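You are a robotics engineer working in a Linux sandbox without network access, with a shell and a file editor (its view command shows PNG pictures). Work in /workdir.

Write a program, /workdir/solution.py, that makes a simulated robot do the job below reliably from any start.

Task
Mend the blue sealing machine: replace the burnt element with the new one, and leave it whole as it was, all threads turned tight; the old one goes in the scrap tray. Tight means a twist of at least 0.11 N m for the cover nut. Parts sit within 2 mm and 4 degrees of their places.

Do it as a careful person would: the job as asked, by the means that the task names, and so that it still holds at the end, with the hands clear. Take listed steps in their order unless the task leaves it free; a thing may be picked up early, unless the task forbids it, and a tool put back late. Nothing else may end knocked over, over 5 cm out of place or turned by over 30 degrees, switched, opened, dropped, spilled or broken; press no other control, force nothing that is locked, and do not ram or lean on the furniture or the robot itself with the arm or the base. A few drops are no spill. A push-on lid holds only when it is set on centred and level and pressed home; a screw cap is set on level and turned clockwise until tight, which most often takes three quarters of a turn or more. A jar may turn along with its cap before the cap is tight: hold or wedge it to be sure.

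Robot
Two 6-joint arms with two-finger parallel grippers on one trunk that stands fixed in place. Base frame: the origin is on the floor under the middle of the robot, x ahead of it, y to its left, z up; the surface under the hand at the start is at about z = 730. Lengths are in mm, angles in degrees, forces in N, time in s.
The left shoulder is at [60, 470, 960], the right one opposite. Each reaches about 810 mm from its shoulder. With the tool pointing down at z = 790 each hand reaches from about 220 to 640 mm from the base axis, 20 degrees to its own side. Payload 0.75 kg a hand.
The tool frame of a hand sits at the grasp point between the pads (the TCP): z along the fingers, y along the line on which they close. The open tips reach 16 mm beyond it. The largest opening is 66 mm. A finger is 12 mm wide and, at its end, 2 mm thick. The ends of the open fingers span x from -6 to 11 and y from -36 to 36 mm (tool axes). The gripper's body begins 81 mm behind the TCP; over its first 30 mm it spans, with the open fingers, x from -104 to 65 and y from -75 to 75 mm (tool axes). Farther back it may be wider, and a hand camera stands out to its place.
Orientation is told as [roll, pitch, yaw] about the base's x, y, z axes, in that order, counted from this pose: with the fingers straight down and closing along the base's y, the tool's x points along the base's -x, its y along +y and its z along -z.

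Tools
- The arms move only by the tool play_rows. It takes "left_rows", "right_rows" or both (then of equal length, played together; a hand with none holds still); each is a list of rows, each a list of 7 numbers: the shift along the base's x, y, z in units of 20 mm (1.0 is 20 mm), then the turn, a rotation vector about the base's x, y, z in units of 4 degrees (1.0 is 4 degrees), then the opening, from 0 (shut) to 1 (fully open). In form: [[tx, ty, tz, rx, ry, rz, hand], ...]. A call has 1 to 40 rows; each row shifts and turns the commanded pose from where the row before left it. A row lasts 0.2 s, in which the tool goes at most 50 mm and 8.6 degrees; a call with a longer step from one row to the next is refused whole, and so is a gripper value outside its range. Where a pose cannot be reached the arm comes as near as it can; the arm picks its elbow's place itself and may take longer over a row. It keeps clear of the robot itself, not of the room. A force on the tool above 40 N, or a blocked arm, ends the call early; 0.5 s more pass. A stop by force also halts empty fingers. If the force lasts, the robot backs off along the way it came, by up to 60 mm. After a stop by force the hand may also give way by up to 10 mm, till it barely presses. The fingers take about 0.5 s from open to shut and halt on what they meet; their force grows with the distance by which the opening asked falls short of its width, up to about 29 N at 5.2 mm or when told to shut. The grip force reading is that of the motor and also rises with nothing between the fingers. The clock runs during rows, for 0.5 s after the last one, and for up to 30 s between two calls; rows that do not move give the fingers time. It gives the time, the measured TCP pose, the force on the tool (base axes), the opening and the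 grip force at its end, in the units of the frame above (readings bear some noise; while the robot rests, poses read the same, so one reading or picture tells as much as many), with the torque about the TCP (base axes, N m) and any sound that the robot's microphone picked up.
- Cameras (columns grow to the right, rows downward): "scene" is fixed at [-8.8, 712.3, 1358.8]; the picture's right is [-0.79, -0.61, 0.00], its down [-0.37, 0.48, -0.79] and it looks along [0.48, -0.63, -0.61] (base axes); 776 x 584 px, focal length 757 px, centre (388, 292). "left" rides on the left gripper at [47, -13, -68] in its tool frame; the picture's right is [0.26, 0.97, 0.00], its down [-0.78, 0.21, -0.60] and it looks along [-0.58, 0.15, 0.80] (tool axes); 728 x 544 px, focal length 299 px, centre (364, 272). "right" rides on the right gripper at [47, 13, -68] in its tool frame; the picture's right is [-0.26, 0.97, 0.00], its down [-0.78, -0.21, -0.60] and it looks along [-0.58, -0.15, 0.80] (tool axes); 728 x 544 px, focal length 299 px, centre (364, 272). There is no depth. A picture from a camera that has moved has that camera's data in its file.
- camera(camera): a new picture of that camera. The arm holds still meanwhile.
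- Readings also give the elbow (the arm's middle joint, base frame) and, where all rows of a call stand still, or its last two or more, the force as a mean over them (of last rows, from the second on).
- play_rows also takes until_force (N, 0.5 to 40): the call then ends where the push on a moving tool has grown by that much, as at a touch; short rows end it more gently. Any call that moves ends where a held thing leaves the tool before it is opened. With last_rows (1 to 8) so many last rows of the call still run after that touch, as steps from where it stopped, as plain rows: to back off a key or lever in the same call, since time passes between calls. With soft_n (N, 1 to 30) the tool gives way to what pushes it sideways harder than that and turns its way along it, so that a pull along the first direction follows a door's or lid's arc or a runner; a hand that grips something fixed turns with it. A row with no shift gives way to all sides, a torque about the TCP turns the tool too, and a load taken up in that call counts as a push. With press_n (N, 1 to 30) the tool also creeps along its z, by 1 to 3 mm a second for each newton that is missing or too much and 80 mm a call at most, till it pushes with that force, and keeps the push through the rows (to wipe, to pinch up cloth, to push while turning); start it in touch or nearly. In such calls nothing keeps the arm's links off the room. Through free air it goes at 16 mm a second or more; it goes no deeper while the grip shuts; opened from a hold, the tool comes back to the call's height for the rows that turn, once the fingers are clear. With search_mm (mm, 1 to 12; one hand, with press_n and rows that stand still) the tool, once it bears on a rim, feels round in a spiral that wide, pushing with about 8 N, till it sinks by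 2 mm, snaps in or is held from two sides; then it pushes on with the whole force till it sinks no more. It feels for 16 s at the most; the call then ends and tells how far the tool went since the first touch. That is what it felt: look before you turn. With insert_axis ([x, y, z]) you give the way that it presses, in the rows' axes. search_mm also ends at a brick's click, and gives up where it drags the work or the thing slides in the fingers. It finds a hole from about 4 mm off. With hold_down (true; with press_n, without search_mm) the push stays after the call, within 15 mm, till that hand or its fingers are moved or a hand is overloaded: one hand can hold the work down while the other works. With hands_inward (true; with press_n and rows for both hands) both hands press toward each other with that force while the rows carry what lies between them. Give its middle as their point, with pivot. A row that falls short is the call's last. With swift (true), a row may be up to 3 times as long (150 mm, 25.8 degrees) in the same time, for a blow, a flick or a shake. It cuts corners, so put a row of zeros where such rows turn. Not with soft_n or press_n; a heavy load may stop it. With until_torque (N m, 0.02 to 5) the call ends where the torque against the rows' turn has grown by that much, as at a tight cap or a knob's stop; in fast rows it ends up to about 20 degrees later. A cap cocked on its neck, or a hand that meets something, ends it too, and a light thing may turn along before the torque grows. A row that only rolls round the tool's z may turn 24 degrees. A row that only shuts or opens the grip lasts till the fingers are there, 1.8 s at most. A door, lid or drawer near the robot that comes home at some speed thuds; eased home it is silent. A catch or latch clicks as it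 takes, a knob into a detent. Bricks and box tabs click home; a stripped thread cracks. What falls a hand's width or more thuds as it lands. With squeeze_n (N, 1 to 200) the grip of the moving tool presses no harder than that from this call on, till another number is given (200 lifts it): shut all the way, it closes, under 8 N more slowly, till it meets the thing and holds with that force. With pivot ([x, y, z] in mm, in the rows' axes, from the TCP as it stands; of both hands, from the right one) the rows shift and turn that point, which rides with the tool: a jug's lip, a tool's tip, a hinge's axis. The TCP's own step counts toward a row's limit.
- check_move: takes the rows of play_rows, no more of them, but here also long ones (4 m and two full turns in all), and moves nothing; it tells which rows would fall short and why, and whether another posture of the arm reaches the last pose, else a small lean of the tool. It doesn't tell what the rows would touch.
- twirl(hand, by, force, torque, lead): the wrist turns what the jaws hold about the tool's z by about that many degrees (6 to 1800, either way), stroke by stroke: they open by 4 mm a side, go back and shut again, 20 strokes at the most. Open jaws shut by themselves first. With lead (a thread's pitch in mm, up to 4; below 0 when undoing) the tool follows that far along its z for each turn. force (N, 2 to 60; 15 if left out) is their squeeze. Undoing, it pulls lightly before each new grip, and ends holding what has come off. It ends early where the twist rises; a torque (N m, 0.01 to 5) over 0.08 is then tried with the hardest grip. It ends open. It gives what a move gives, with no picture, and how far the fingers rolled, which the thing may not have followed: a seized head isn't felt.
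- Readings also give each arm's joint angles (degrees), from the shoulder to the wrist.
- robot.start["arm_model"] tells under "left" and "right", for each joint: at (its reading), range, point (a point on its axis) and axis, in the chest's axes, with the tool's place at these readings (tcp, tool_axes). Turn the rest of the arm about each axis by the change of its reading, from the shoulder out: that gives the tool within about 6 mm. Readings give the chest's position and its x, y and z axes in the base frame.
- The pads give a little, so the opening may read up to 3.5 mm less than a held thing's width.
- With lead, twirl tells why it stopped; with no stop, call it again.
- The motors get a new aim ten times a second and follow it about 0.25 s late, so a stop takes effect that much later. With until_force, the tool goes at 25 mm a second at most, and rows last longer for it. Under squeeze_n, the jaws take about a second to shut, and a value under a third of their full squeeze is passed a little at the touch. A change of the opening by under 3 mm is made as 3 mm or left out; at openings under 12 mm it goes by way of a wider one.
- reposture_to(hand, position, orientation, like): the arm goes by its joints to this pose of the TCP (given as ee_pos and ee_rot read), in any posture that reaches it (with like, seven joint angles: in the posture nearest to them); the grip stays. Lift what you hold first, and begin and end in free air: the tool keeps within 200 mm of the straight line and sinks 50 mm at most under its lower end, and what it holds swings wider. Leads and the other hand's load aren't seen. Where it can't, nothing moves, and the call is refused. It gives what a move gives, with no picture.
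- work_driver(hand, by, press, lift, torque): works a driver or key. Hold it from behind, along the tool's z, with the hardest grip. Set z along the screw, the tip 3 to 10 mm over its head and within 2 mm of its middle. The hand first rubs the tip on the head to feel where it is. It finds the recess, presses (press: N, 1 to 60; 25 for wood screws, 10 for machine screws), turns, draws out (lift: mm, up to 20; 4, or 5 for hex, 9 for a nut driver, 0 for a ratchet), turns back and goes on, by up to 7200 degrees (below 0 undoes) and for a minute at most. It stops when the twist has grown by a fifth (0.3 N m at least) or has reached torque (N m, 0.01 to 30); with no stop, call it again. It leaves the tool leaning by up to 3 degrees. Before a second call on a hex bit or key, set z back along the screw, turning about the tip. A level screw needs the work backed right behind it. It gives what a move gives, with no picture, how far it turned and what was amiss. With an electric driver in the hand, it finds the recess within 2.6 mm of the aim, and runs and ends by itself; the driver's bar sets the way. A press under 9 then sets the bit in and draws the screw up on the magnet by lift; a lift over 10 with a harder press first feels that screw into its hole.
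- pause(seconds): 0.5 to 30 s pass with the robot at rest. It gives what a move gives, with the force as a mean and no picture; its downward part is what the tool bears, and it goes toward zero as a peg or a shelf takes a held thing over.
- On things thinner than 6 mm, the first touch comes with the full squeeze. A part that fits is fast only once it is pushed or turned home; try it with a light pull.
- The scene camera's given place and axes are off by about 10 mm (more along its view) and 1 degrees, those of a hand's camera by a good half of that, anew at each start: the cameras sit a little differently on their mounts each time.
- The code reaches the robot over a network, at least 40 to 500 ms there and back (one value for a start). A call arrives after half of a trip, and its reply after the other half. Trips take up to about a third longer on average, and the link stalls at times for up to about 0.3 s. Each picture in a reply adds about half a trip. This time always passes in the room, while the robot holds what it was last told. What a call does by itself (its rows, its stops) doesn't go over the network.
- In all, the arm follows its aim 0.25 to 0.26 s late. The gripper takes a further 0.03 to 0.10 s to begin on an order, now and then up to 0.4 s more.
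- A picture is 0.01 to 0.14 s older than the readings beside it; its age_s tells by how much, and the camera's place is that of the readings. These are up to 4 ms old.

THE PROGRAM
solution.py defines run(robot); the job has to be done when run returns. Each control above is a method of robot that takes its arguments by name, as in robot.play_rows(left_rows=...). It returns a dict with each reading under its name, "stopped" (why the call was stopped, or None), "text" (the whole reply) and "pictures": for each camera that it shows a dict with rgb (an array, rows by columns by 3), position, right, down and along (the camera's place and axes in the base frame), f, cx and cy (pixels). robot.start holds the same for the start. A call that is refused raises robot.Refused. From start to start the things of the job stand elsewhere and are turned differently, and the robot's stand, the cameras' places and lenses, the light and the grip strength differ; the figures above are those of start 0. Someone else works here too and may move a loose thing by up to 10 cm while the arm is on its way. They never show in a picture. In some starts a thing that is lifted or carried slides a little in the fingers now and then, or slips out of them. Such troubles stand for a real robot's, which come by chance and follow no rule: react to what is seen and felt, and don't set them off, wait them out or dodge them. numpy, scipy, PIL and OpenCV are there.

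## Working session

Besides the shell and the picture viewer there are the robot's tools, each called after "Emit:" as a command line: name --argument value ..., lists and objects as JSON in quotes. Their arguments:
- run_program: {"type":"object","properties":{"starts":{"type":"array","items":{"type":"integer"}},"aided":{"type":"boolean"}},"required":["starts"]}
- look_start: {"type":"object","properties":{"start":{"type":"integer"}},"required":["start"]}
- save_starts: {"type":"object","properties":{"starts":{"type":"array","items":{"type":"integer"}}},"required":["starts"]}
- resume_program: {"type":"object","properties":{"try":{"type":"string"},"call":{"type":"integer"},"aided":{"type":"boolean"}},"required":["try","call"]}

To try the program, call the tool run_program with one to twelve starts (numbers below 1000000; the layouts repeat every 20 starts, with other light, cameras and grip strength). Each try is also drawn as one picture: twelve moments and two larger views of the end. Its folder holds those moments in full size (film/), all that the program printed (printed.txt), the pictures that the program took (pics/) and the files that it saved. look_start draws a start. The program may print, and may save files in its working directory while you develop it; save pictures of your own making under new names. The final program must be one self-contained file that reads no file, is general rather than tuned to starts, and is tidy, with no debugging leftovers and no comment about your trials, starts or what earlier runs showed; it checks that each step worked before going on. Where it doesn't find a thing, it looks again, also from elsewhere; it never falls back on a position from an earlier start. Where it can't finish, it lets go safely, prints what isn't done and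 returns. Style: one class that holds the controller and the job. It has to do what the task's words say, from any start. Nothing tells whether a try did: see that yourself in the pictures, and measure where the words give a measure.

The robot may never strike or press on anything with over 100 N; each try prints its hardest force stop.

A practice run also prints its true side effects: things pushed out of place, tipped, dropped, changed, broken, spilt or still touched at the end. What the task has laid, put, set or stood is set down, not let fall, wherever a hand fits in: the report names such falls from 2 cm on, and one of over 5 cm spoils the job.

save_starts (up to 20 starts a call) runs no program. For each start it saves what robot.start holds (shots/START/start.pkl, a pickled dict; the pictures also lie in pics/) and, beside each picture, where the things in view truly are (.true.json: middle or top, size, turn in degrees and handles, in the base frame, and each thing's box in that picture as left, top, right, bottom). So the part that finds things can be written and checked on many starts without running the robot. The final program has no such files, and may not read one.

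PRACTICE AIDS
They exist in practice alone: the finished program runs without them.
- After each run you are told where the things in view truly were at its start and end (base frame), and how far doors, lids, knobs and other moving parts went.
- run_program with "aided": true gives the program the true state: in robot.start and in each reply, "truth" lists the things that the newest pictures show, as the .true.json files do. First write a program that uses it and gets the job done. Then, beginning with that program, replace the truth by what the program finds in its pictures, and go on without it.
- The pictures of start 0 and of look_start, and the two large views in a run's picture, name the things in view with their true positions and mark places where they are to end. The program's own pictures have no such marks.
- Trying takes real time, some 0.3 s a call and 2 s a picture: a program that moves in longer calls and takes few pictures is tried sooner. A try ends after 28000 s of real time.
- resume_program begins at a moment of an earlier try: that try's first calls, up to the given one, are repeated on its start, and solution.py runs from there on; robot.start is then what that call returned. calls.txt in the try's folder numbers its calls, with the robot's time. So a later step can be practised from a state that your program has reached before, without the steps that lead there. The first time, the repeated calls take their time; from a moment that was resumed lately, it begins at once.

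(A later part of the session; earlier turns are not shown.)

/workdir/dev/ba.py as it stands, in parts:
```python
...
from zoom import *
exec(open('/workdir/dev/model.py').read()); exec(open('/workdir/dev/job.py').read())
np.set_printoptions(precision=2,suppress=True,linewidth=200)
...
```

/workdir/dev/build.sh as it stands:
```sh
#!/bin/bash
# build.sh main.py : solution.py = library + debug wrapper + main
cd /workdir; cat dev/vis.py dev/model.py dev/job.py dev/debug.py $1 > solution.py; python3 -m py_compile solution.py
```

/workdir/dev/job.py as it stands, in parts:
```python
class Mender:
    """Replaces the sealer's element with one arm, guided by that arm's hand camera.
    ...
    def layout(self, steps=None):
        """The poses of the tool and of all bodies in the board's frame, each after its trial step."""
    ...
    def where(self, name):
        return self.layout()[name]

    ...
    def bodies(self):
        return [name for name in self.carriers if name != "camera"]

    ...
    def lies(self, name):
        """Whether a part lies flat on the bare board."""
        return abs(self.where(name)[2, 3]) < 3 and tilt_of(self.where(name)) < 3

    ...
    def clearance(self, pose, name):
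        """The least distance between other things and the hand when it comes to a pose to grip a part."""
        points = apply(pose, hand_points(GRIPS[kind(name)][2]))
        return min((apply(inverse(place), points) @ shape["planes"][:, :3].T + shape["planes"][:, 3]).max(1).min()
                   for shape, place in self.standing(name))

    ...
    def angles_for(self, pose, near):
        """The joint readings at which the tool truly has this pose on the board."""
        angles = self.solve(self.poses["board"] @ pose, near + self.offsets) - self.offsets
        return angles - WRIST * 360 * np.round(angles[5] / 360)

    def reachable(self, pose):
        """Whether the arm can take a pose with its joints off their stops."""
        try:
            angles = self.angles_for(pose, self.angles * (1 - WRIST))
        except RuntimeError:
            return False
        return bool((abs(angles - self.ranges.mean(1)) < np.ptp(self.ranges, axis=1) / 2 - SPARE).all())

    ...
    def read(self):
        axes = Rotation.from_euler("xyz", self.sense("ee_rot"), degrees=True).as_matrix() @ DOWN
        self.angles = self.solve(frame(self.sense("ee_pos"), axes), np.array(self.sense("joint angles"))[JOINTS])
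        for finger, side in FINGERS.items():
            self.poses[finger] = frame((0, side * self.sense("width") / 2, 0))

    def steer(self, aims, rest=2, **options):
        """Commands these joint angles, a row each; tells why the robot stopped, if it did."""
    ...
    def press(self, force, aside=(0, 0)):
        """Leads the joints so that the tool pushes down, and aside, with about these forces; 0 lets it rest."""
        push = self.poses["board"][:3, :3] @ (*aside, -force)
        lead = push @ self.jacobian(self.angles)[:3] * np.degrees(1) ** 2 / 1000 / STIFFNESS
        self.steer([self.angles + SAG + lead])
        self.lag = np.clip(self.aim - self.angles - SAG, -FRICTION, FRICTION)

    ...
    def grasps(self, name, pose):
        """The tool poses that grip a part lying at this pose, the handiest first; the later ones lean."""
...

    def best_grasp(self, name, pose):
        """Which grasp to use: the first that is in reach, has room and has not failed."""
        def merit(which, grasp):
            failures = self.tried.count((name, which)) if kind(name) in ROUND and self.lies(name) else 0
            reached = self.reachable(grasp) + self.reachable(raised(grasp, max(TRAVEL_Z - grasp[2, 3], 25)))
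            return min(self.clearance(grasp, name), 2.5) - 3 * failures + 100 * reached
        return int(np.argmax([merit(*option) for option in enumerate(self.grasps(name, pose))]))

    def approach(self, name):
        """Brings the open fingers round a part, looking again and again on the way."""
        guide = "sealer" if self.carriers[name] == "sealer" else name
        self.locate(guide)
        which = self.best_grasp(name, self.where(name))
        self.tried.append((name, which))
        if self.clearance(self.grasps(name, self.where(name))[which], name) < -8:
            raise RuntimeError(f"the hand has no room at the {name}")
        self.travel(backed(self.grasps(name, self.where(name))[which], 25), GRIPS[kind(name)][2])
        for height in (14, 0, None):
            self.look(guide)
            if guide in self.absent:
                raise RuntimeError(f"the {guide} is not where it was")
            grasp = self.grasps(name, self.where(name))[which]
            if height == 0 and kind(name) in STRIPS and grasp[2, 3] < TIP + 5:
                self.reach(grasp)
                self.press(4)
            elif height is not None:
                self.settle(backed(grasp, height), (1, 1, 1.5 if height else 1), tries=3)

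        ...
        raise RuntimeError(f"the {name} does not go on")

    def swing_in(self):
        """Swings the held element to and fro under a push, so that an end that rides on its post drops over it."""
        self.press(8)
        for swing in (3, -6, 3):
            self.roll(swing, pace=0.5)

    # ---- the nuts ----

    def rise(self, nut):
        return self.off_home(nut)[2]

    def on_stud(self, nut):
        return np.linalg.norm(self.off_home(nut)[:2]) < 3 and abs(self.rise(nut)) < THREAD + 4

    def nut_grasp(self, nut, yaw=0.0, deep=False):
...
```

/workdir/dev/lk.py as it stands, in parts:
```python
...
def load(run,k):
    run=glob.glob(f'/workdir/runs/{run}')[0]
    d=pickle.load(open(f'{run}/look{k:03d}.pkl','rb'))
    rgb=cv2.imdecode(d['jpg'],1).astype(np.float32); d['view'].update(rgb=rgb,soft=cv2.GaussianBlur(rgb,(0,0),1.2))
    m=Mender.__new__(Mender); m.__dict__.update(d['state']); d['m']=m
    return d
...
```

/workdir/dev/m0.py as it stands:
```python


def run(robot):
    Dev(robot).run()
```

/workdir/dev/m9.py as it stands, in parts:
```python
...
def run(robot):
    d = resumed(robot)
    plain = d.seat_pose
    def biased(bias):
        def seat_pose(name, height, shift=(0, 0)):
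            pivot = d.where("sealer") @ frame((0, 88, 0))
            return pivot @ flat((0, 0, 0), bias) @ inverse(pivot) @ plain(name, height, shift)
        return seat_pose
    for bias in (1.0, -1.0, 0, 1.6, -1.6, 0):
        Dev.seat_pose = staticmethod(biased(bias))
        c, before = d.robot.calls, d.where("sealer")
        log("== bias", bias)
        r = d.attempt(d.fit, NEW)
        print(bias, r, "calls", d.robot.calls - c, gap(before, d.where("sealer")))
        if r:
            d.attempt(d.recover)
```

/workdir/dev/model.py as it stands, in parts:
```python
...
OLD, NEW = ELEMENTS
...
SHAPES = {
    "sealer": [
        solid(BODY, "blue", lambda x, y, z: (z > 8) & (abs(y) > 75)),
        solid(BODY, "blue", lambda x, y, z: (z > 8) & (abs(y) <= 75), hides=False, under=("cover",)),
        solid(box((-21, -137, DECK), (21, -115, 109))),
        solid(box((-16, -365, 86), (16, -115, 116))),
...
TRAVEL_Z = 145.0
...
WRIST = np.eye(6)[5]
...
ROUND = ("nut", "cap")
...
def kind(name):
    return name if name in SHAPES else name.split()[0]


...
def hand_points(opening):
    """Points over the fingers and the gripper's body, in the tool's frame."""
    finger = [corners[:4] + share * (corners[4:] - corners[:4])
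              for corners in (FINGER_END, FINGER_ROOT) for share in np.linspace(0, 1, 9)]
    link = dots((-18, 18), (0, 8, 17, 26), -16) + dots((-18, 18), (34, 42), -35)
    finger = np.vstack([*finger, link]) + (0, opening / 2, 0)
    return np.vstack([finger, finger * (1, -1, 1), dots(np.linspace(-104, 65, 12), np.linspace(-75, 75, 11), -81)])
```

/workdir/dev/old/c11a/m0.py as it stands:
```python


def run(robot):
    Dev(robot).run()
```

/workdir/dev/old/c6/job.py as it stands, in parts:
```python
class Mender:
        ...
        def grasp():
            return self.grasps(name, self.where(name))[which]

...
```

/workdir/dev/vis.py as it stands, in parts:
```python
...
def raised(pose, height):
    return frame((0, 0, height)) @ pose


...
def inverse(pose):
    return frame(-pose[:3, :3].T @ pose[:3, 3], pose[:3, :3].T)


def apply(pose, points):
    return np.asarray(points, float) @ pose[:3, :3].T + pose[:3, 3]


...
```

Emit:
resume_program --try "056_start204" --call 355

```text
start 204: the program ran to its end; ended at 998 s after 194 calls; force stops 0; side effects: none; picture: runs/060_start204/film.png
truly, at the start (base frame, mm): new element middle [265.0, 250.0, 756.0], turned -90.0 degrees; non-stick cover middle [380.0, 140.0, 803.0], turned -90.0 degrees; terminal cap middle [380.0, 228.0, 815.0], turned -90.0 degrees; terminal cap middle [380.0, 52.0, 815.0], turned -90.0 degrees; cover nut middle [352.0, 182.0, 807.0], turned -90.0 degrees; cover nut middle [408.0, 98.0, 807.0], turned -90.0 degrees; burnt element middle [380.0, 140.0, 805.0], turned -90.0 degrees; scrap tray top [260.0, -30.0, 744.0], turned -90.0 degrees; sealing machine arm middle [380.0, -113.0, 843.0], turned to 178.0 degrees (shut 0.0, open 178.0); scrap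 tray middle [260.0, -30.0, 751.0], turned -90.0 degrees; blue sealing machine middle [376.0, 140.0, 794.0], turned -90.0 degrees; sealer repair work board middle [305.0, 120.0, 742.0], turned -90.0 degrees; sealer repair leaflet middle [615.0, 116.0, 863.0], turned -92.0 degrees
truly, at the end (base frame, mm): new element middle [380.0, 140.0, 805.0], turned -91.0 degrees; non-stick cover middle [368.0, 378.0, 746.0], turned -90.0 degrees; terminal cap middle [303.0, 275.0, 748.0], turned -90.0 degrees; terminal cap middle [301.0, 123.0, 748.0], turned 0.0 degrees; cover nut middle [307.0, 173.0, 748.0], turned 148.0 degrees; cover nut middle [306.0, 226.0, 748.0], turned 106.0 degrees; blue sealing machine middle [376.0, 140.0, 794.0], turned -90.0 degrees; sealer repair work board middle [305.0, 120.0, 742.0], turned -90.0 degrees; sealer repair leaflet middle [615.0, 116.0, 863.0], turned -92.0 degrees; scrap tray middle [260.0, -30.0, 751.0], turned -90.0 degrees; sealing machine arm middle [380.0, -112.0, 843.0], turned to 178.0 degrees (shut 0.0, open 178.0)
truly, parts that move: sealing machine arm turns from 0 (shut) to 178 (open) degrees: 178 at the start, 178 to 178 on the way, 178 at the end
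resumed /workdir/runs/056_start204/scrap_oldelement.pkl
mishap t=717 call 386 fit new element the new element does not sit in its place
1.0 the new element does not sit in its place calls 31 [ 0.54  0.92 -0.    0.    0.    0.11]
-1.0 None calls 33 [ 0.05 -0.09 -0.    0.    0.   -0.14]
0 None calls 29 [ 0.26 -0.15 -0.    0.    0.    0.04]
mishap t=885 call 484 fit new element the new element does not sit in its place
1.6 the new element does not sit in its place calls 32 [-0.07  0.37 -0.    0.    0.   -0.13]
-1.6 None calls 32 [ 0.28 -0.32 -0.    0.    0.   -0.  ]
0 None calls 29 [ 0.19 -0.05 -0.    0.    0.    0.03]
```

```bash
cd /workdir; awk '/== bias/{print} /w=12\.[0-9]/{split($0,a,"p=\\["); split(a[2],b,"]"); n=split(b[1],c," "); if (c[3]<86 && c[3]>70) print} /^look.*sealer:0\.[0-9]*\/[45]..\[.*element/{l=$0} /MISHAP|checkpoint|== bias/{print l}' runs/060_start204/log.txt | cut -c1-220
```

```text
== bias 1.0

      . [373] t=689.0 p=[ 0.59 48.31 82.74] yaw=-89.1 tilt=[-0.46 -0.68] F=[-3.3, 0.8, 3.0] M=[-0.13, 0.06, -0.08] w=12.8 g=27.6 lag=[-0.27  0.26  0.27 -0.06 -0.14  0.02]
      . [374] t=691.4 p=[ 1.3  47.98 78.13] yaw=-88.8 tilt=[-0.07 -0.57] F=[-1.5, 0.0, 16.2] M=[0.37, 0.27, -0.05] w=12.8 g=27.5 lag=[-0.35  0.93  0.4  -0.13 -0.77  0.04]
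      . [375] t=692.7 p=[ 1.2  47.98 78.23] yaw=-88.7 tilt=[-0.07 -0.57] F=[-1.5, 1.7, 8.5] M=[0.01, -0.08, 0.02] w=12.8 g=28.1 lag=[-0.01  0.76  0.42 -0.05 -0.02 -0.11]
      . [376] t=694.9 p=[ 1.3  48.37 76.61] yaw=-86.3 tilt=[-0.1 -0.3] F=[0.0, 1.7, 4.8] M=[0.18, 0.06, -0.15] w=12.8 g=28.5 lag=[-0.04  0.5   0.5   0.17 -0.04  0.32]
look 89 [386] board:0.77/487[-0.05  0.05  0.24] sealer:0.77/487[-0.01  0.03  0.01] new element:0.55/226[ 1.1   0.34  1.96 -0.98  0.19]
look 89 [386] board:0.77/487[-0.05  0.05  0.24] sealer:0.77/487[-0.01  0.03  0.01] new element:0.55/226[ 1.1   0.34  1.96 -0.98  0.19]
== bias -1.0
look 93 [390] board:0.81/733[ 0.02 -0.03  0.4 ] sealer:0.74/478[-0.14 -0.09 -0.  ] new element:0.92/255[-0.21 -0.03 -0.01 -0.02]
      . [415] t=762.6 p=[-0.18 46.88 75.8 ] yaw=-89.3 tilt=[ 0.23 -0.03] F=[2.0, -1.1, 5.1] M=[0.13, 0.02, -0.33] w=12.8 g=27.8 lag=[ 0.05  0.74  0.35 -0.01  0.19  1.26]
      . [417] t=768.3 p=[-0.17 47.19 76.1 ] yaw=-91.3 tilt=[-0.05 -0.21] F=[-3.0, 4.8, 5.1] M=[-0.16, -0.12, -0.13] w=12.8 g=28.0 lag=[ 0.23  0.76  0.39 -0.41  0.04  0.69]
      . [418] t=769.6 p=[-0.07 46.89 76.1 ] yaw=-91.2 tilt=[-0.05 -0.31] F=[-2.3, 1.5, -0.6] M=[0.06, -0.02, -0.06] w=12.8 g=28.1 lag=[ 0.01 -0.01  0.01 -0.09  0.06 -0.03]
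look 99 [423] board:0.97/573[-0.13  0.01  0.04] sealer:0.97/573[ 0.33 -0.14  0.05] new element:0.99/273[-0.19 -0.18  0.14  0.33 -0.18]
== bias 0
look 99 [423] board:0.97/573[-0.13  0.01  0.04] sealer:0.97/573[ 0.33 -0.14  0.05] new element:0.99/273[-0.19 -0.18  0.14  0.33 -0.18]
      . [434] t=796.2 p=[-0.15 46.7  76.88] yaw=-90.3 tilt=[-0.04 -0.26] F=[6.4, -5.0, -0.7] M=[0.08, 0.03, -0.05] w=12.8 g=28.0 lag=[ 0.14 -0.58  0.27 -0.41  0.42  0.24]
      . [441] t=806.4 p=[-0.72 47.26 83.68] yaw=-90.3 tilt=[-0.18 -0.33] F=[-1.1, 0.1, 3.1] M=[0.08, 0.02, 0.15] w=12.8 g=27.7 lag=[-0.07  0.78  0.26 -0.15  0.07 -0.19]
      . [442] t=808.8 p=[-0.2  47.53 76.66] yaw=-90.5 tilt=[ 0.12 -0.31] F=[1.8, -0.1, 9.5] M=[0.15, 0.2, -0.06] w=12.8 g=28.3 lag=[ 0.31  1.09  0.32 -0.38 -0.07  0.71]
      . [443] t=810.0 p=[-0.2  47.53 76.66] yaw=-90.4 tilt=[ 0.12 -0.31] F=[0.2, 1.1, 6.2] M=[0.06, -0.1, 0.0] w=12.8 g=28.0 lag=[ 0.    0.74  0.44 -0.01 -0.02 -0.1 ]
      . [446] t=817.9 p=[ 0.11 47.24 76.47] yaw=-90.7 tilt=[ 0.14 -0.61] F=[2.6, -3.4, 7.1] M=[0.1, 0.16, -0.17] w=12.8 g=27.8 lag=[ 0.1   0.76  0.35 -0.29  0.25  0.47]
      . [447] t=819.2 p=[ 0.01 47.14 76.57] yaw=-90.6 tilt=[ 0.04 -0.61] F=[0.4, 0.4, -1.2] M=[0.07, -0.02, -0.03] w=12.8 g=27.8 lag=[ 0.01 -0.03  0.07 -0.09 -0.12 -0.04]
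look 105 [452] board:0.97/569[-0.   -0.01  0.03] sealer:0.97/569[ 0.49 -0.18  0.07] new element:1.00/275[ 0.01 -0.28  0.13  0.29 -0.21]
== bias 1.6
look 105 [452] board:0.97/569[-0.   -0.01  0.03] sealer:0.97/569[ 0.49 -0.18  0.07] new element:1.00/275[ 0.01 -0.28  0.13  0.29 -0.21]
      . [465] t=848.1 p=[ 0.17 46.97 76.45] yaw=-90.3 tilt=[0.06 0.  ] F=[5.1, -6.3, 0.0] M=[0.06, 0.16, 0.06] w=12.8 g=27.9 lag=[-0.14 -0.71  0.24 -0.4   0.02 -0.11]
      . [470] t=856.1 p=[ 1.47 47.55 83.85] yaw=-88.5 tilt=[-0.04  0.2 ] F=[-1.0, 1.0, 3.5] M=[-0.09, 0.08, -0.01] w=12.8 g=27.5 lag=[-0.21  0.56  0.42 -0.13 -0.01 -0.21]
      . [471] t=858.5 p=[ 1.78 47.15 79.42] yaw=-88.6 tilt=[-0.25  0.39] F=[-10.6, 5.7, 12.9] M=[0.12, 0.22, 0.15] w=12.8 g=27.9 lag=[-0.49  1.22 -0.16 -0.63 -0.97 -0.39]
      . [472] t=860.4 p=[ 2.18 46.65 79.22] yaw=-88.6 tilt=[-0.25  0.39] F=[-16.5, 10.1, 21.2] M=[0.11, 0.12, 0.18] w=12.8 g=28.0 lag=[-0.66  1.68 -0.07 -0.81 -1.87 -0.47]
      . [473] t=861.6 p=[ 1.89 46.65 79.32] yaw=-88.5 tilt=[-0.35  0.28] F=[1.6, -2.1, 10.5] M=[0.26, 0.12, 0.06] w=12.8 g=28.3 lag=[ 0.05  0.79  0.38 -0.15 -0.04  0.04]
      . [474] t=863.8 p=[ 2.09 47.15 79.12] yaw=-86.0 tilt=[-0.29  0.35] F=[-0.5, -0.2, 3.4] M=[0.03, -0.05, -0.16] w=12.8 g=27.7 lag=[ 0.08  0.79  0.33 -0.05  0.01  0.51]
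look 112 [484] board:0.76/491[-0.02  0.06  0.24] sealer:0.76/491[-0.04  0.13 -0.09] new element:0.53/228[ 1.18  0.18  1.6  -0.89  0.14]
look 112 [484] board:0.76/491[-0.02  0.06  0.24] sealer:0.76/491[-0.04  0.13 -0.09] new element:0.53/228[ 1.18  0.18  1.6  -0.89  0.14]
== bias -1.6
look 112 [484] board:0.76/491[-0.02  0.06  0.24] sealer:0.76/491[-0.04  0.13 -0.09] new element:0.53/228[ 1.18  0.18  1.6  -0.89  0.14]
      . [509] t=924.9 p=[-0.99 48.94 77.49] yaw=-92.1 tilt=[ 0.27 -1.32] F=[0.4, 0.0, 12.3] M=[0.23, 0.04, 0.04] w=12.8 g=27.4 lag=[ 0.22  1.22  0.69 -0.13 -0.35 -0.25]
      . [510] t=926.7 p=[-1.   48.83 77.2 ] yaw=-92.0 tilt=[ 0.57 -1.22] F=[0.4, 1.4, 16.9] M=[0.11, 0.08, -0.07] w=12.8 g=28.3 lag=[ 0.34  1.75  0.79 -0.1  -0.29  0.27]
      . [511] t=927.9 p=[-1.1  48.83 77.29] yaw=-92.0 tilt=[ 0.47 -1.23] F=[2.5, -2.6, 6.0] M=[0.22, 0.03, 0.03] w=12.8 g=27.4 lag=[ 0.03  0.72  0.49 -0.15 -0.09  0.07]
      . [512] t=930.2 p=[-0.6  49.23 77.  ] yaw=-89.4 tilt=[ 0.6  -1.23] F=[3.1, -2.0, 5.8] M=[0.27, 0.02, -0.17] w=12.8 g=28.0 lag=[ 0.07  0.72  0.42 -0.04  0.08  0.46]
look 122 [520] board:0.98/568[-0.31  0.02  0.05] sealer:0.98/568[ 0.31 -0.16  0.1 ] new element:1.00/274[-0.35 -0.2   0.13  0.21 -0.04]
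== bias 0
look 122 [520] board:0.98/568[-0.31  0.02  0.05] sealer:0.98/568[ 0.31 -0.16  0.1 ] new element:1.00/274[-0.35 -0.2   0.13  0.21 -0.04]
      . [532] t=965.0 p=[-0.78 47.26 76.15] yaw=-90.3 tilt=[-0.29  0.17] F=[-3.1, 2.3, 0.6] M=[-0.14, -0.13, 0.12] w=12.8 g=27.5 lag=[-0.08  0.61  0.13 -0.35 -0.01 -0.14]
      . [538] t=973.9 p=[ 0.08 47.04 84.25] yaw=-90.5 tilt=[-0.1   0.04] F=[2.2, -1.4, 1.9] M=[0.08, 0.08, 0.11] w=12.8 g=28.9 lag=[ 0.36  0.8   0.18 -0.46  0.08  0.01]
      . [539] t=976.5 p=[-0.   46.31 76.21] yaw=-90.5 tilt=[-0.01  0.24] F=[1.5, -0.1, 8.4] M=[0.15, 0.11, -0.17] w=12.8 g=28.2 lag=[ 0.22  1.04  0.4  -0.21 -0.26  0.53]
      . [540] t=977.7 p=[-0.   46.32 76.21] yaw=-90.4 tilt=[-0.01  0.24] F=[-0.7, 1.0, 5.6] M=[0.06, -0.06, 0.0] w=12.8 g=27.7 lag=[ 0.    0.74  0.43  0.03 -0.04 -0.1 ]
      . [543] t=985.6 p=[-0.1  46.42 76.11] yaw=-91.0 tilt=[-0.1   0.15] F=[3.8, -1.7, 5.1] M=[0.15, 0.02, -0.23] w=12.8 g=27.7 lag=[ 0.07  0.75  0.4  -0.13 -0.01  0.66]
      . [544] t=986.9 p=[-0.09 46.42 76.01] yaw=-91.0 tilt=[-0.09  0.05] F=[2.5, -2.1, -2.1] M=[0.02, -0.09, 0.03] w=12.8 g=28.1 lag=[ 0.03  0.02 -0.07 -0.09  0.11  0.09]
look 128 [549] board:0.97/567[0.03 0.03 0.03] sealer:0.97/567[ 0.51 -0.21  0.13] new element:1.00/274[-0.16 -0.3   0.11  0.3  -0.28]
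```

```bash
cd /workdir; sed -i 's/for swing in (3, -6, 3):/for swing in (1.5, -3.2, 1.7):/; s/self.roll(swing, pace=0.5)/self.roll(swing, pace=0.4)/' dev/job.py; sed -i 's/for bias in (1.0, -1.0, 0, 1.6, -1.6, 0):/for bias in (0.8, -0.8, 0.5, 1.1, -1.1, -1.4):/' dev/m9.py; bash dev/build.sh dev/m9.py
```

```text
(no output)
```

Emit:
resume_program --try "056_start204" --call 355

```text
start 204: the program ran to its end; ended at 979 s after 183 calls; force stops 0; side effects: none; picture: runs/061_start204/film.png
truly, at the start (base frame, mm): new element middle [265.0, 250.0, 756.0], turned -90.0 degrees; non-stick cover middle [380.0, 140.0, 803.0], turned -90.0 degrees; terminal cap middle [380.0, 228.0, 815.0], turned -90.0 degrees; terminal cap middle [380.0, 52.0, 815.0], turned -90.0 degrees; cover nut middle [352.0, 182.0, 807.0], turned -90.0 degrees; cover nut middle [408.0, 98.0, 807.0], turned -90.0 degrees; burnt element middle [380.0, 140.0, 805.0], turned -90.0 degrees; scrap tray top [260.0, -30.0, 744.0], turned -90.0 degrees; sealing machine arm middle [380.0, -113.0, 843.0], turned to 178.0 degrees (shut 0.0, open 178.0); scrap tray middle [260.0, -30.0, 751.0], turned -90.0 degrees; blue sealing machine middle [376.0, 140.0, 794.0], turned -90.0 degrees; sealer repair work board middle [305.0, 120.0, 742.0], turned -90.0 degrees; sealer repair leaflet middle [615.0, 116.0, 863.0], turned -92.0 degrees
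truly, at the end (base frame, mm): new element middle [377.0, 140.0, 811.0], turned -92.0 degrees; non-stick cover middle [368.0, 378.0, 746.0], turned -90.0 degrees; terminal cap middle [303.0, 275.0, 748.0], turned -90.0 degrees; terminal cap middle [301.0, 123.0, 748.0], turned 0.0 degrees; cover nut middle [307.0, 173.0, 748.0], turned 148.0 degrees; cover nut middle [306.0, 226.0, 748.0], turned 106.0 degrees; blue sealing machine middle [375.0, 140.0, 794.0], turned -90.0 degrees; sealer repair work board middle [305.0, 120.0, 742.0], turned -90.0 degrees; sealer repair leaflet middle [615.0, 116.0, 863.0], turned -92.0 degrees; sealing machine arm middle [380.0, -112.0, 843.0], turned to 178.0 degrees (shut 0.0, open 178.0); scrap tray middle [260.0, -30.0, 751.0], turned -90.0 degrees
truly, parts that move: sealing machine arm turns from 0 (shut) to 178 (open) degrees: 178 at the start, 178 to 178 on the way, 178 at the end
resumed /workdir/runs/056_start204/scrap_oldelement.pkl
0.8 None calls 29 [ 0.66  1.03 -0.    0.    0.    0.08]
-0.8 None calls 28 [ 0.03 -0.18 -0.   -0.    0.    0.02]
0.5 None calls 27 [-0.41  0.09 -0.   -0.    0.   -0.02]
mishap t=852 call 466 fit new element the new element does not sit in its place
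1.1 the new element does not sit in its place calls 27 [-0.01  0.09 -0.    0.    0.   -0.  ]
mishap t=910 call 499 fit new element the new element does not sit in its place
-1.1 the new element does not sit in its place calls 29 [ 0.59  0.01 -0.    0.   -0.    0.1 ]
mishap t=972 call 534 fit new element the new element does not sit in its place
-1.4 the new element does not sit in its place calls 31 [ 0.2  -0.02 -0.    0.   -0.   -0.07]
```

```bash
cd /workdir; cat > /tmp/sw.awk <<'EOF'
/== bias/{print} /w=12\.[0-9]/{s=$0; sub(/.*p=\[ */,"",s); sub(/\].*/,"",s); n=split(s,c," +"); if (c[3]+0<86 && c[3]+0>70) {t=$0; sub(/ w=.*/,"",t); print t}} /MISHAP/{print "FAILED"}
EOF
awk -f /tmp/sw.awk runs/061_start204/log.txt | cut -c1-220
```

```text
== bias 0.8
      . [373] t=689.0 p=[-0.68 48.28 82.33] yaw=-89.5 tilt=[-0.2  -0.27] F=[2.0, -2.3, 4.3] M=[-0.02, 0.11, -0.15]
      . [374] t=691.4 p=[-0.64 48.06 74.79] yaw=-89.5 tilt=[-0.11 -0.17] F=[0.2, -1.4, 8.9] M=[0.08, 0.11, -0.03]
      . [375] t=692.6 p=[-0.64 48.16 74.79] yaw=-89.6 tilt=[-0.11 -0.17] F=[1.4, -2.5, 10.2] M=[-0.04, 0.0, 0.03]
      . [376] t=694.5 p=[-0.66 48.14 74.69] yaw=-88.8 tilt=[0.16 0.14] F=[3.2, -2.3, 10.6] M=[0.05, 0.11, -0.39]
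      . [377] t=697.1 p=[-0.95 48.14 74.59] yaw=-90.4 tilt=[ 0.09 -0.05] F=[1.9, -2.7, 11.7] M=[0.19, 0.09, 0.28]
      . [378] t=699.1 p=[-1.06 48.14 74.69] yaw=-90.3 tilt=[0.08 0.05] F=[-1.2, 1.7, 9.1] M=[-0.01, -0.17, -0.26]
      . [379] t=700.3 p=[-1.06 48.04 74.69] yaw=-90.3 tilt=[0.08 0.05] F=[-2.4, 0.9, 2.4] M=[-0.27, -0.02, -0.02]
== bias -0.8
      . [395] t=726.9 p=[-0.33 47.25 77.02] yaw=-89.7 tilt=[-0.13 -0.12] F=[0.3, 0.5, 4.4] M=[0.01, -0.01, -0.14]
      . [401] t=735.7 p=[ 0.08 47.21 85.03] yaw=-90.5 tilt=[-0.02 -0.31] F=[2.2, -0.7, 3.2] M=[0.04, 0.09, 0.13]
      . [402] t=738.1 p=[ 0.21 47.2  77.4 ] yaw=-90.6 tilt=[ 0.18 -0.4 ] F=[1.9, -0.2, 8.2] M=[0.08, 0.12, 0.04]
      . [403] t=739.4 p=[ 0.11 47.2  77.4 ] yaw=-90.6 tilt=[ 0.18 -0.4 ] F=[-2.4, 1.4, 5.8] M=[-0.05, -0.08, 0.13]
      . [404] t=741.2 p=[ 0.41 47.2  77.31] yaw=-90.0 tilt=[ 0.28 -0.4 ] F=[1.0, 0.3, 6.8] M=[0.17, 0.04, -0.32]
      . [405] t=743.9 p=[ 0.12 47.31 77.4 ] yaw=-91.2 tilt=[-0.01 -0.6 ] F=[-3.6, 2.4, 4.4] M=[-0.12, -0.14, 0.35]
      . [406] t=745.9 p=[ 0.12 47.31 77.4 ] yaw=-91.2 tilt=[-0.11 -0.5 ] F=[-2.7, 2.8, 3.5] M=[-0.13, -0.18, -0.13]
      . [407] t=747.1 p=[ 0.02 47.31 77.4 ] yaw=-91.1 tilt=[-0.11 -0.5 ] F=[-3.6, 1.8, -1.2] M=[-0.02, -0.14, 0.09]
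== bias 0.5
      . [422] t=773.2 p=[ 0.3  47.64 75.26] yaw=-90.1 tilt=[0.05 0.28] F=[-2.4, 2.7, 5.2] M=[0.01, -0.07, -0.05]
      . [427] t=781.0 p=[ 0.89 46.55 84.71] yaw=-89.2 tilt=[ 0.38 -0.  ] F=[-0.4, 1.2, 3.4] M=[-0.09, 0.08, 0.0]
      . [428] t=782.4 p=[ 0.4  47.35 83.28] yaw=-89.2 tilt=[0.17 0.29] F=[-2.2, 2.0, 2.6] M=[-0.22, -0.1, 0.14]
      . [429] t=784.9 p=[ 0.82 47.04 78.36] yaw=-89.7 tilt=[0.09 0.09] F=[-5.2, 3.8, 13.5] M=[-0.01, 0.01, 0.22]
      . [430] t=786.1 p=[ 0.82 47.05 78.46] yaw=-89.7 tilt=[-0.01  0.08] F=[-0.9, 1.6, 5.8] M=[0.05, -0.12, 0.02]
      . [431] t=787.9 p=[ 0.82 47.05 78.46] yaw=-88.9 tilt=[-0.02  0.07] F=[-2.5, 1.4, 5.1] M=[0.03, -0.12, -0.2]
      . [432] t=790.5 p=[ 0.22 46.95 78.35] yaw=-91.0 tilt=[-0.2   0.09] F=[-0.5, 0.1, 5.0] M=[0.21, -0.02, 0.13]
      . [433] t=792.5 p=[-0.17 47.04 77.15] yaw=-90.3 tilt=[-0.11  0.09] F=[-3.9, 3.5, 3.9] M=[0.11, -0.1, -0.17]
      . [434] t=793.8 p=[-0.07 47.04 77.15] yaw=-90.2 tilt=[-0.11  0.08] F=[1.3, -0.9, -1.3] M=[0.09, -0.01, -0.06]
== bias 1.1
      . [448] t=817.7 p=[-0.14 48.8  75.93] yaw=-90.0 tilt=[-0.21  0.07] F=[-1.5, 1.3, 4.6] M=[-0.06, -0.11, -0.01]
      . [453] t=825.5 p=[ 1.01 48.54 84.12] yaw=-89.2 tilt=[-0.03  0.23] F=[-3.0, 3.6, 4.2] M=[-0.06, 0.05, 0.18]
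      . [454] t=828.1 p=[ 1.52 48.03 78.89] yaw=-89.3 tilt=[-0.24  0.42] F=[-8.5, 5.7, 13.3] M=[0.27, 0.16, 0.05]
      . [455] t=829.4 p=[ 1.32 48.03 78.88] yaw=-89.2 tilt=[-0.34  0.41] F=[3.9, -1.6, 8.5] M=[0.24, 0.02, 0.0]
      . [456] t=831.2 p=[ 1.42 47.93 78.99] yaw=-88.6 tilt=[-0.25  0.41] F=[0.8, 0.9, 8.0] M=[0.18, 0.05, -0.14]
      . [457] t=833.8 p=[ 0.92 47.53 78.98] yaw=-90.2 tilt=[-0.52  0.32] F=[-1.2, 0.8, 7.8] M=[0.07, -0.09, 0.23]
      . [458] t=835.9 p=[ 0.92 47.43 78.98] yaw=-90.2 tilt=[-0.52  0.32] F=[-0.7, 1.5, 9.3] M=[0.13, 0.0, -0.12]
      . [459] t=837.1 p=[ 0.92 47.43 79.38] yaw=-90.2 tilt=[-0.62  0.42] F=[-0.4, 2.8, 0.0] M=[0.14, 0.06, -0.04]
FAILED
== bias -1.1
      . [481] t=876.2 p=[ 0.19 47.83 79.  ] yaw=-89.2 tilt=[-0.22  0.33] F=[1.7, 0.2, 0.9] M=[-0.02, 0.03, 0.0]
      . [486] t=884.0 p=[-0.67 47.48 84.76] yaw=-91.5 tilt=[-0.28  1.66] F=[-0.6, -0.7, 2.9] M=[0.13, 0.07, -0.09]
      . [487] t=886.5 p=[-0.54 47.16 78.34] yaw=-91.5 tilt=[0.02 1.66] F=[0.9, 1.0, 12.3] M=[0.1, 0.13, -0.07]
      . [488] t=887.7 p=[-0.64 47.16 78.54] yaw=-91.4 tilt=[-0.09  1.66] F=[-6.6, 4.4, 5.4] M=[-0.1, -0.1, 0.06]
      . [489] t=889.5 p=[-0.75 47.17 78.53] yaw=-91.3 tilt=[-0.29  1.75] F=[-4.4, 4.6, 5.1] M=[-0.07, -0.15, -0.26]
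      . [490] t=892.1 p=[-0.85 47.17 78.43] yaw=-92.3 tilt=[-0.25  1.77] F=[-0.7, 0.1, 5.8] M=[-0.07, 0.08, 0.37]
      . [491] t=894.1 p=[-0.85 47.26 78.43] yaw=-92.1 tilt=[-0.26  1.87] F=[-1.1, 0.5, 5.6] M=[-0.05, 0.05, -0.14]
      . [492] t=895.4 p=[-1.05 47.37 78.62] yaw=-92.1 tilt=[-0.36  1.96] F=[-0.5, -1.9, -2.1] M=[0.08, 0.01, 0.12]
FAILED
== bias -1.4
      . [525] t=954.4 p=[-2.05 47.34 78.04] yaw=-92.2 tilt=[-0.08  0.76] F=[2.5, -3.1, 5.5] M=[0.19, 0.06, 0.16]
      . [526] t=956.4 p=[-2.05 47.34 78.04] yaw=-91.9 tilt=[-0.09  0.76] F=[2.0, 0.1, 5.4] M=[0.11, 0.05, -0.26]
      . [527] t=957.7 p=[-2.04 47.34 78.14] yaw=-91.8 tilt=[-0.09  0.66] F=[2.6, -2.2, -0.2] M=[0.19, 0.0, 0.01]
FAILED
```

```bash
cd /workdir; python3 - <<'EOF'
p='/workdir/dev/job.py'; s=open(p).read()
old=s[s.index("    def swing_in(self):"):s.index("    # ---- the nuts ----")]
new='''    def swing_in(self):
        """Swings the pressed element to and fro, ever wider, so that an end that rides on its post drops over it."""
        self.press(8)
        self.steer([self.aim + WRIST * (1.2 + 0.8 * t) * np.sin(2 * np.pi * t) for t in np.linspace(0, 3, 76)])

'''
s=s.replace(old,new)
open(p,'w').write(s)
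EOF
sed -i 's/for bias in (0.8, -0.8, 0.5, 1.1, -1.1, -1.4):/for bias in (1.1, -1.1, 0.6, 1.3, -1.4, 0, 0.9):/' dev/m9.py; bash dev/build.sh dev/m9.py
```

```text
(no output)
```

Emit:
resume_program --try "056_start204" --call 355

```text
start 204: the program ran to its end; ended at 1088 s after 206 calls; force stops 0; side effects: none; picture: runs/062_start204/film.png
truly, at the start (base frame, mm): new element middle [265.0, 250.0, 756.0], turned -90.0 degrees; non-stick cover middle [380.0, 140.0, 803.0], turned -90.0 degrees; terminal cap middle [380.0, 228.0, 815.0], turned -90.0 degrees; terminal cap middle [380.0, 52.0, 815.0], turned -90.0 degrees; cover nut middle [352.0, 182.0, 807.0], turned -90.0 degrees; cover nut middle [408.0, 98.0, 807.0], turned -90.0 degrees; burnt element middle [380.0, 140.0, 805.0], turned -90.0 degrees; scrap tray top [260.0, -30.0, 744.0], turned -90.0 degrees; sealing machine arm middle [380.0, -113.0, 843.0], turned to 178.0 degrees (shut 0.0, open 178.0); scrap tray middle [260.0, -30.0, 751.0], turned -90.0 degrees; blue sealing machine middle [376.0, 140.0, 794.0], turned -90.0 degrees; sealer repair work board middle [305.0, 120.0, 742.0], turned -90.0 degrees; sealer repair leaflet middle [615.0, 116.0, 863.0], turned -92.0 degrees
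truly, at the end (base frame, mm): new element middle [379.0, 141.0, 805.0], turned -89.0 degrees; non-stick cover middle [368.0, 378.0, 746.0], turned -90.0 degrees; terminal cap middle [303.0, 275.0, 748.0], turned -90.0 degrees; terminal cap middle [301.0, 123.0, 748.0], turned 0.0 degrees; cover nut middle [307.0, 173.0, 748.0], turned 148.0 degrees; cover nut middle [306.0, 226.0, 748.0], turned 106.0 degrees; blue sealing machine middle [374.0, 140.0, 794.0], turned -90.0 degrees; sealer repair work board middle [305.0, 120.0, 742.0], turned -90.0 degrees; sealer repair leaflet middle [615.0, 116.0, 863.0], turned -92.0 degrees; scrap tray middle [260.0, -30.0, 751.0], turned -90.0 degrees; sealing machine arm middle [381.0, -112.0, 843.0], turned to 178.0 degrees (shut 0.0, open 178.0)
truly, parts that move: sealing machine arm turns from 0 (shut) to 178 (open) degrees: 178 at the start, 178 to 178 on the way, 178 at the end
resumed /workdir/runs/056_start204/scrap_oldelement.pkl
1.1 None calls 33 [ 0.7   0.88 -0.    0.    0.    0.13]
-1.1 None calls 28 [-0.39  0.02 -0.    0.    0.    0.08]
0.6 None calls 27 [ 0.08  0.02 -0.    0.    0.   -0.04]
1.3 None calls 31 [-0.13 -0.02 -0.    0.    0.    0.1 ]
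-1.4 None calls 30 [-0.75  0.13 -0.    0.    0.    0.23]
0 None calls 28 [ 0.17  0.12 -0.    0.    0.    0.1 ]
0.9 None calls 29 [-0.23 -0.03 -0.    0.    0.    0.02]
```

```bash
cd /workdir; ls runs/056_start200 | grep -v look | head -40; grep -E "new element" runs/056_start200/log.txt | cut -c1-220 | head -30; awk '/checkpoint scrap_oldelement/{f=1} f{print} /checkpoint fit_newel/{if(f) exit}' runs/056_start200/log.txt | cut -c1-110 | head -40
```

```text
calibrate_arm.pkl
calls.txt
film
film.png
fit_cap1.pkl
fit_cap2.pkl
fit_cover.pkl
fit_newelement.pkl
inspect_sealer.pkl
locate_tray.pkl
log.txt
park_cap1.pkl
park_cap2.pkl
park_cover.pkl
park_nut1.pkl
park_nut2.pkl
pics
printed.txt
scrap_oldelement.pkl
solution.py
survey_newelement.pkl
tighten_nut1.pkl
tighten_nut2.pkl
spot 12 [25] new element in board of 2 0.63 [-110.09  109.78    2.59] yaw 0.3 tilt 0.0
spot 13 [25] new element in board of 2 0.87 [-114.07  110.12   14.84] yaw 0.3 tilt 0.0
spot 14 [25] new element in board of 4 0.87 [-114.23  110.12   15.33] yaw 0.2 tilt 0.3
spot 15 [27] new element in board of 2 0.81 [-114.43  108.11   10.4 ] yaw 0.2 tilt 0.0
spot 16 [27] new element in board of 2 0.95 [-115.31  109.84   15.17] yaw 0.2 tilt 0.0
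spot 17 [27] new element in board of 4 0.95 [-115.29  109.55   15.04] yaw 0.2 tilt 0.5
look 18 [27] board:0.96/333[-0.85 -0.11 -0.03] sealer:0.99/86[ 0.44 -0.    0.16] cover:1.00/18[-0.19 -0.26  0.01] new element:0.95/247[-0.11  0.13 -0.39 -0.07]
look 83 [345] board:0.96/356[-0.72 -0.1   0.03] sealer:0.97/114[0.98 0.72 0.21] new element:0.95/242[-0.08  0.07 -0.25  0.04]
look 84 [347] board:0.88/204[-0.89 -0.04 -0.15] sealer:0.33/4[-0.14  0.3  -0.01] new element:0.88/200[-0.62 -0.09 -0.62 -0.11]
look 85 [350] board:0.82/205[-0.78 -0.15 -0.13] sealer:0.00/0[0. 0. 0.] new element:0.82/205[-0.1   0.2  -0.54  0.06]
look 86 [353] board:0.80/215[-0.28  0.31 -0.12] sealer:0.00/0[0. 0. 0.] new element:0.80/215[ 0.05  0.04 -0.19 -0.05]
look 87 [358] board:0.97/145[-0.42  0.15  0.1 ] sealer:0.97/145[-0.05  0.78  0.  ] new element:0.90/130[0.03 0.66 0.76 0.73 0.   0.03]
look 88 [368] board:0.97/538[-0.65  0.05  0.01] sealer:0.97/538[ 0.28 -0.05  0.04] new element:1.00/260[-0.72  0.06  0.15  0.22  0.06]
== checkpoint scrap_oldelement 343 644.7
      . [344] t=649.8 p=[-105.81  109.27  149.11] yaw=0.3 tilt=[ 0.56 -0.84] F=[4.5, -3.2, -1.4] M=[0.02, 0.12
look 83 [345] board:0.96/356[-0.72 -0.1   0.03] sealer:0.97/114[0.98 0.72 0.21] new element:0.95/242[-0.08  0.
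      . [346] t=657.7 p=[-116.13   61.41   55.9 ] yaw=91.0 tilt=[ 0.26 -0.25] F=[0.5, -1.7, 3.0] M=[0.1, 0.06,
look 84 [347] board:0.88/204[-0.89 -0.04 -0.15] sealer:0.33/4[-0.14  0.3  -0.01] new element:0.88/200[-0.62 -0
      . [348] t=659.2 p=[-115.75   63.25   40.94] yaw=90.3 tilt=[0.19 0.26] F=[2.1, -0.7, 3.3] M=[0.07, 0.12, 
      . [349] t=660.5 p=[-117.25   62.72   41.36] yaw=89.8 tilt=[0.08 0.36] F=[0.4, 0.8, -5.2] M=[-0.1, -0.11,
look 85 [350] board:0.82/205[-0.78 -0.15 -0.13] sealer:0.00/0[0. 0. 0.] new element:0.82/205[-0.1   0.2  -0.54
      . [351] t=662.0 p=[-118.45   62.12   26.81] yaw=90.0 tilt=[-0.18  0.11] F=[0.1, -1.6, 2.6] M=[0.07, 0.07
      . [352] t=663.3 p=[-116.37   62.55   26.61] yaw=90.4 tilt=[0.04 0.12] F=[-2.6, 3.7, 2.4] M=[0.06, 0.02, 
look 86 [353] board:0.80/215[-0.28  0.31 -0.12] sealer:0.00/0[0. 0. 0.] new element:0.80/215[ 0.05  0.04 -0.19
      . [354] t=665.1 p=[-115.52   62.32   25.45] yaw=90.4 tilt=[ 0.15 -0.44] F=[-2.0, 0.4, 3.2] M=[0.2, 0.12,
      . [355] t=668.0 p=[-112.87   60.74   43.01] yaw=90.6 tilt=[ 0.67 -0.76] F=[2.2, -1.4, -5.3] M=[-0.11, -0
      . [357] t=680.5 p=[-0.83 48.98 96.87] yaw=-89.9 tilt=[-0.83  0.56] F=[0.3, -0.5, 3.1] M=[0.05, 0.12, -0.
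look 87 [358] board:0.97/145[-0.42  0.15  0.1 ] sealer:0.97/145[-0.05  0.78  0.  ] new element:0.90/130[0.03 0
      . [359] t=682.0 p=[-0.25 48.73 86.67] yaw=-89.6 tilt=[-0.61 -0.28] F=[0.2, -1.4, 2.8] M=[0.14, 0.1, 0.04
      . [360] t=683.2 p=[ 0.43 48.49 87.05] yaw=-89.6 tilt=[-0.41 -0.37] F=[3.5, -0.4, -4.8] M=[-0.03, 0.03, -
      . [361] t=685.1 p=[ 0.27 47.16 81.31] yaw=-90.1 tilt=[0.07 0.11] F=[1.1, -0.1, 3.4] M=[0.06, 0.15, -0.02
      . [362] t=687.5 p=[-0.63 46.9  74.22] yaw=-90.2 tilt=[-0.07 -0.05] F=[-1.1, -0.8, 9.9] M=[0.26, 0.12, 0.
      . [363] t=688.8 p=[-1.03 47.02 74.52] yaw=-90.2 tilt=[-0.18 -0.05] F=[-2.3, 1.1, -0.2] M=[-0.1, -0.12, -
      . [364] t=690.5 p=[-0.47 47.62 74.47] yaw=-90.4 tilt=[-0.08  0.16] F=[-1.0, 1.0, 0.4] M=[0.0, 0.04, -0.0
      . [365] t=692.4 p=[-0.52 47.75 95.84] yaw=-90.3 tilt=[-0.17  0.21] F=[0.3, 0.0, -5.3] M=[-0.05, -0.04, -
      . [366] t=694.0 p=[ -0.99  47.4  145.67] yaw=-90.3 tilt=[-0.25  0.04] F=[0.2, -1.2, -5.4] M=[-0.03, -0.1
      . [367] t=699.9 p=[ 10.53  -0.05 144.66] yaw=0.1 tilt=[-0.2   0.08] F=[-4.9, 4.1, 1.0] M=[-0.04, 0.0, -0
look 88 [368] board:0.97/538[-0.65  0.05  0.01] sealer:0.97/538[ 0.28 -0.05  0.04] new element:1.00/260[-0.72 
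   truth 
== checkpoint fit_newelement 368 699.9
```

```bash
cd /workdir; cat > /tmp/t41.py <<'EOF'
exec(open('/workdir/dev/lk.py').read().split("if __name__")[0])
for run in sorted(glob.glob('/workdir/runs/056_*')+glob.glob('/workdir/runs/046_*')):
    d=pickle.load(open(run+'/scrap_oldelement.pkl','rb'))
    m=Mender.__new__(Mender); m.__dict__.update(d['state'])
    if not hasattr(m,'ranges'): m.ranges=np.array([[-175, 175], [-104, 70], [2, 178], [-175, 175], [-105, 126], [-175, 175]])
    out=[]
    for g in m.grasps(NEW,m.where(NEW))[:2]:
        points = apply(g, hand_points(26)); L=m.layout()
        c={n:min((apply(inverse(L[n]), points) @ s["planes"][:, :3].T + s["planes"][:, 3]).max(1).min() for s in SHAPES[kind(n)] if s['hides']) for n in m.bodies() if n!=NEW and m.carriers[n]!='tool'}
        k=min(c,key=c.get)
        out.append((k,round(c[k],1),m.reachable(g),m.reachable(raised(g,120)),m.angles_for(g,m.angles*(1-WRIST)).round(0)))
    print(run[-12:],*out)
EOF
python3 /tmp/t41.py
```

```text
046_start108 ('blocks', np.float64(8.3), True, True, array([ 60.,  49.,  68.,   2.,  63., 149.])) ('sealer', np.float64(6.5), True, True, array([ 54.,  36.,  95.,   2.,  50., -37.]))
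046_start110 ('blocks', np.float64(8.3), True, True, array([ 60.,  50.,  67.,   2.,  64., 150.])) ('blocks', np.float64(8.3), True, True, array([ 54.,  37.,  94.,   2.,  50., -36.]))
046_start119 ('blocks', np.float64(8.3), True, True, array([ 61.,  50.,  68.,   1.,  64., 156.])) ('blocks', np.float64(8.3), True, True, array([ 55.,  36.,  95.,   1.,  50., -30.]))
046_start127 ('blocks', np.float64(8.3), True, True, array([ 63.,  50.,  68.,  -3.,  62., 152.])) ('blocks', np.float64(8.3), True, True, array([ 57.,  37.,  95.,  -3.,  48., -33.]))
046_start128 ('blocks', np.float64(8.3), True, True, array([ 60.,  50.,  68.,   2.,  63., 149.])) ('blocks', np.float64(8.3), True, True, array([ 54.,  36.,  95.,   2.,  50., -37.]))
046_start138 ('blocks', np.float64(8.3), True, True, array([ 63.,  50.,  67.,  -4.,  62., 149.])) ('blocks', np.float64(8.3), True, True, array([ 57.,  37.,  94.,  -4.,  49., -37.]))
/046_start66 ('blocks', np.float64(8.3), True, True, array([ 30.,  11., 144.,   0.,  26., -56.])) ('blocks', np.float64(8.3), True, True, array([ 46.,  18., 131.,   1.,  32., 139.]))
/046_start69 ('blocks', np.float64(8.3), True, True, array([ 29.,  11., 145.,   3.,  23., -58.])) ('blocks', np.float64(8.3), True, True, array([ 45.,  17., 133.,   4.,  30., 138.]))
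/046_start71 ('trunk', np.float64(4.3), True, True, array([ 32.,  11., 146.,  -1.,  22., -58.])) ('trunk', np.float64(4.8), True, True, array([ 48.,  17., 133.,  -1.,  28., 138.]))
/046_start72 ('blocks', np.float64(8.3), True, True, array([ 31.,  11., 145.,  -1.,  24., -59.])) ('trunk', np.float64(8.2), True, True, array([ 47.,  18., 132.,  -0.,  30., 137.]))
/046_start81 ('trunk', np.float64(6.0), True, True, array([ 18.,   9., 149.,   2.,  22., -71.])) ('trunk', np.float64(4.6), True, True, array([ 38.,  14., 139.,   2.,  27., 129.]))
/046_start84 ('blocks', np.float64(8.3), True, True, array([ 39.,  15., 138.,   0.,  28., -48.])) ('blocks', np.float64(8.3), True, True, array([ 52.,  22., 123.,   0.,  35., 144.]))
056_start200 ('trunk', np.float64(2.0), True, True, array([ 29.,  11., 146.,   5.,  21., -60.])) ('trunk', np.float64(2.9), True, True, array([ 46.,  17., 134.,   5.,  27., 137.]))
056_start201 ('blocks', np.float64(8.3), True, True, array([ 18.,   9., 149.,   2.,  22., -71.])) ('blocks', np.float64(8.3), True, True, array([ 38.,  14., 139.,   2.,  27., 129.]))
056_start202 ('blocks', np.float64(8.3), True, True, array([ 28.,  11., 145.,   4.,  25., -64.])) ('blocks', np.float64(8.3), True, True, array([ 45.,  17., 132.,   4.,  31., 132.]))
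056_start203 ('trunk', np.float64(3.9), True, True, array([ 32.,  11., 145.,  -2.,  23., -58.])) ('trunk', np.float64(3.4), True, True, array([ 48.,  18., 132.,  -2.,  29., 138.]))
056_start204 ('blocks', np.float64(8.3), True, True, array([ 39.,  14., 139.,   0.,  28., -48.])) ('blocks', np.float64(8.3), True, True, array([ 52.,  22., 123.,   0.,  35., 144.]))
056_start205 ('blocks', np.float64(8.3), True, True, array([ 29.,  12., 144.,   3.,  25., -63.])) ('blocks', np.float64(8.3), True, True, array([ 45.,  18., 132.,   3.,  31., 133.]))
056_start206 ('blocks', np.float64(8.3), True, True, array([ 30.,  11., 144.,   0.,  26., -56.])) ('blocks', np.float64(8.3), True, True, array([ 46.,  18., 131.,   0.,  32., 140.]))
056_start207 ('blocks', np.float64(8.3), True, True, array([ 62.,  50.,  68.,  -3.,  62., 152.])) ('blocks', np.float64(8.3), True, True, array([ 57.,  37.,  95.,  -3.,  48., -34.]))
056_start208 ('blocks', np.float64(8.3), True, True, array([ 60.,  50.,  68.,   2.,  63., 149.])) ('blocks', np.float64(8.3), True, True, array([ 54.,  36.,  95.,   2.,  50., -37.]))
056_start209 ('blocks', np.float64(8.3), True, True, array([ 29.,  11., 146.,   3.,  23., -58.])) ('blocks', np.float64(8.3), True, True, array([ 46.,  17., 133.,   3.,  30., 139.]))
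056_start210 ('blocks', np.float64(8.3), True, True, array([ 60.,  50.,  67.,   2.,  64., 150.])) ('blocks', np.float64(8.3), True, True, array([ 55.,  36.,  95.,   2.,  50., -36.]))
056_start211 ('trunk', np.float64(3.1), True, True, array([ 32.,  11., 146.,  -1.,  22., -58.])) ('trunk', np.float64(3.0), True, True, array([ 48.,  18., 133.,  -1.,  28., 138.]))
```

```bash
cd /workdir; python3 - <<'EOF'
p='/workdir/dev/job.py'; s=open(p).read()
old=s[s.index("    def best_grasp(self, name, pose):"):s.index("    def approach(self, name):")]
new='''    def best_grasp(self, name, pose):
        """Which grasp to use: the first that is in reach and has room; round parts get another after a miss."""
        def merit(which, grasp):
            demerits = self.tried.count((name, which)) * self.lies(name) if kind(name) in ROUND else which > 0
            reached = self.reachable(grasp) + self.reachable(raised(grasp, max(TRAVEL_Z - grasp[2, 3], 25)))
            return min(self.clearance(grasp, name), 2.5) - 3 * demerits + 100 * reached
        return int(np.argmax([merit(*option) for option in enumerate(self.grasps(name, pose))]))

'''
s=s.replace(old,new)
open(p,'w').write(s)
EOF
bash dev/build.sh dev/m0.py
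```

```text
(no output)
```

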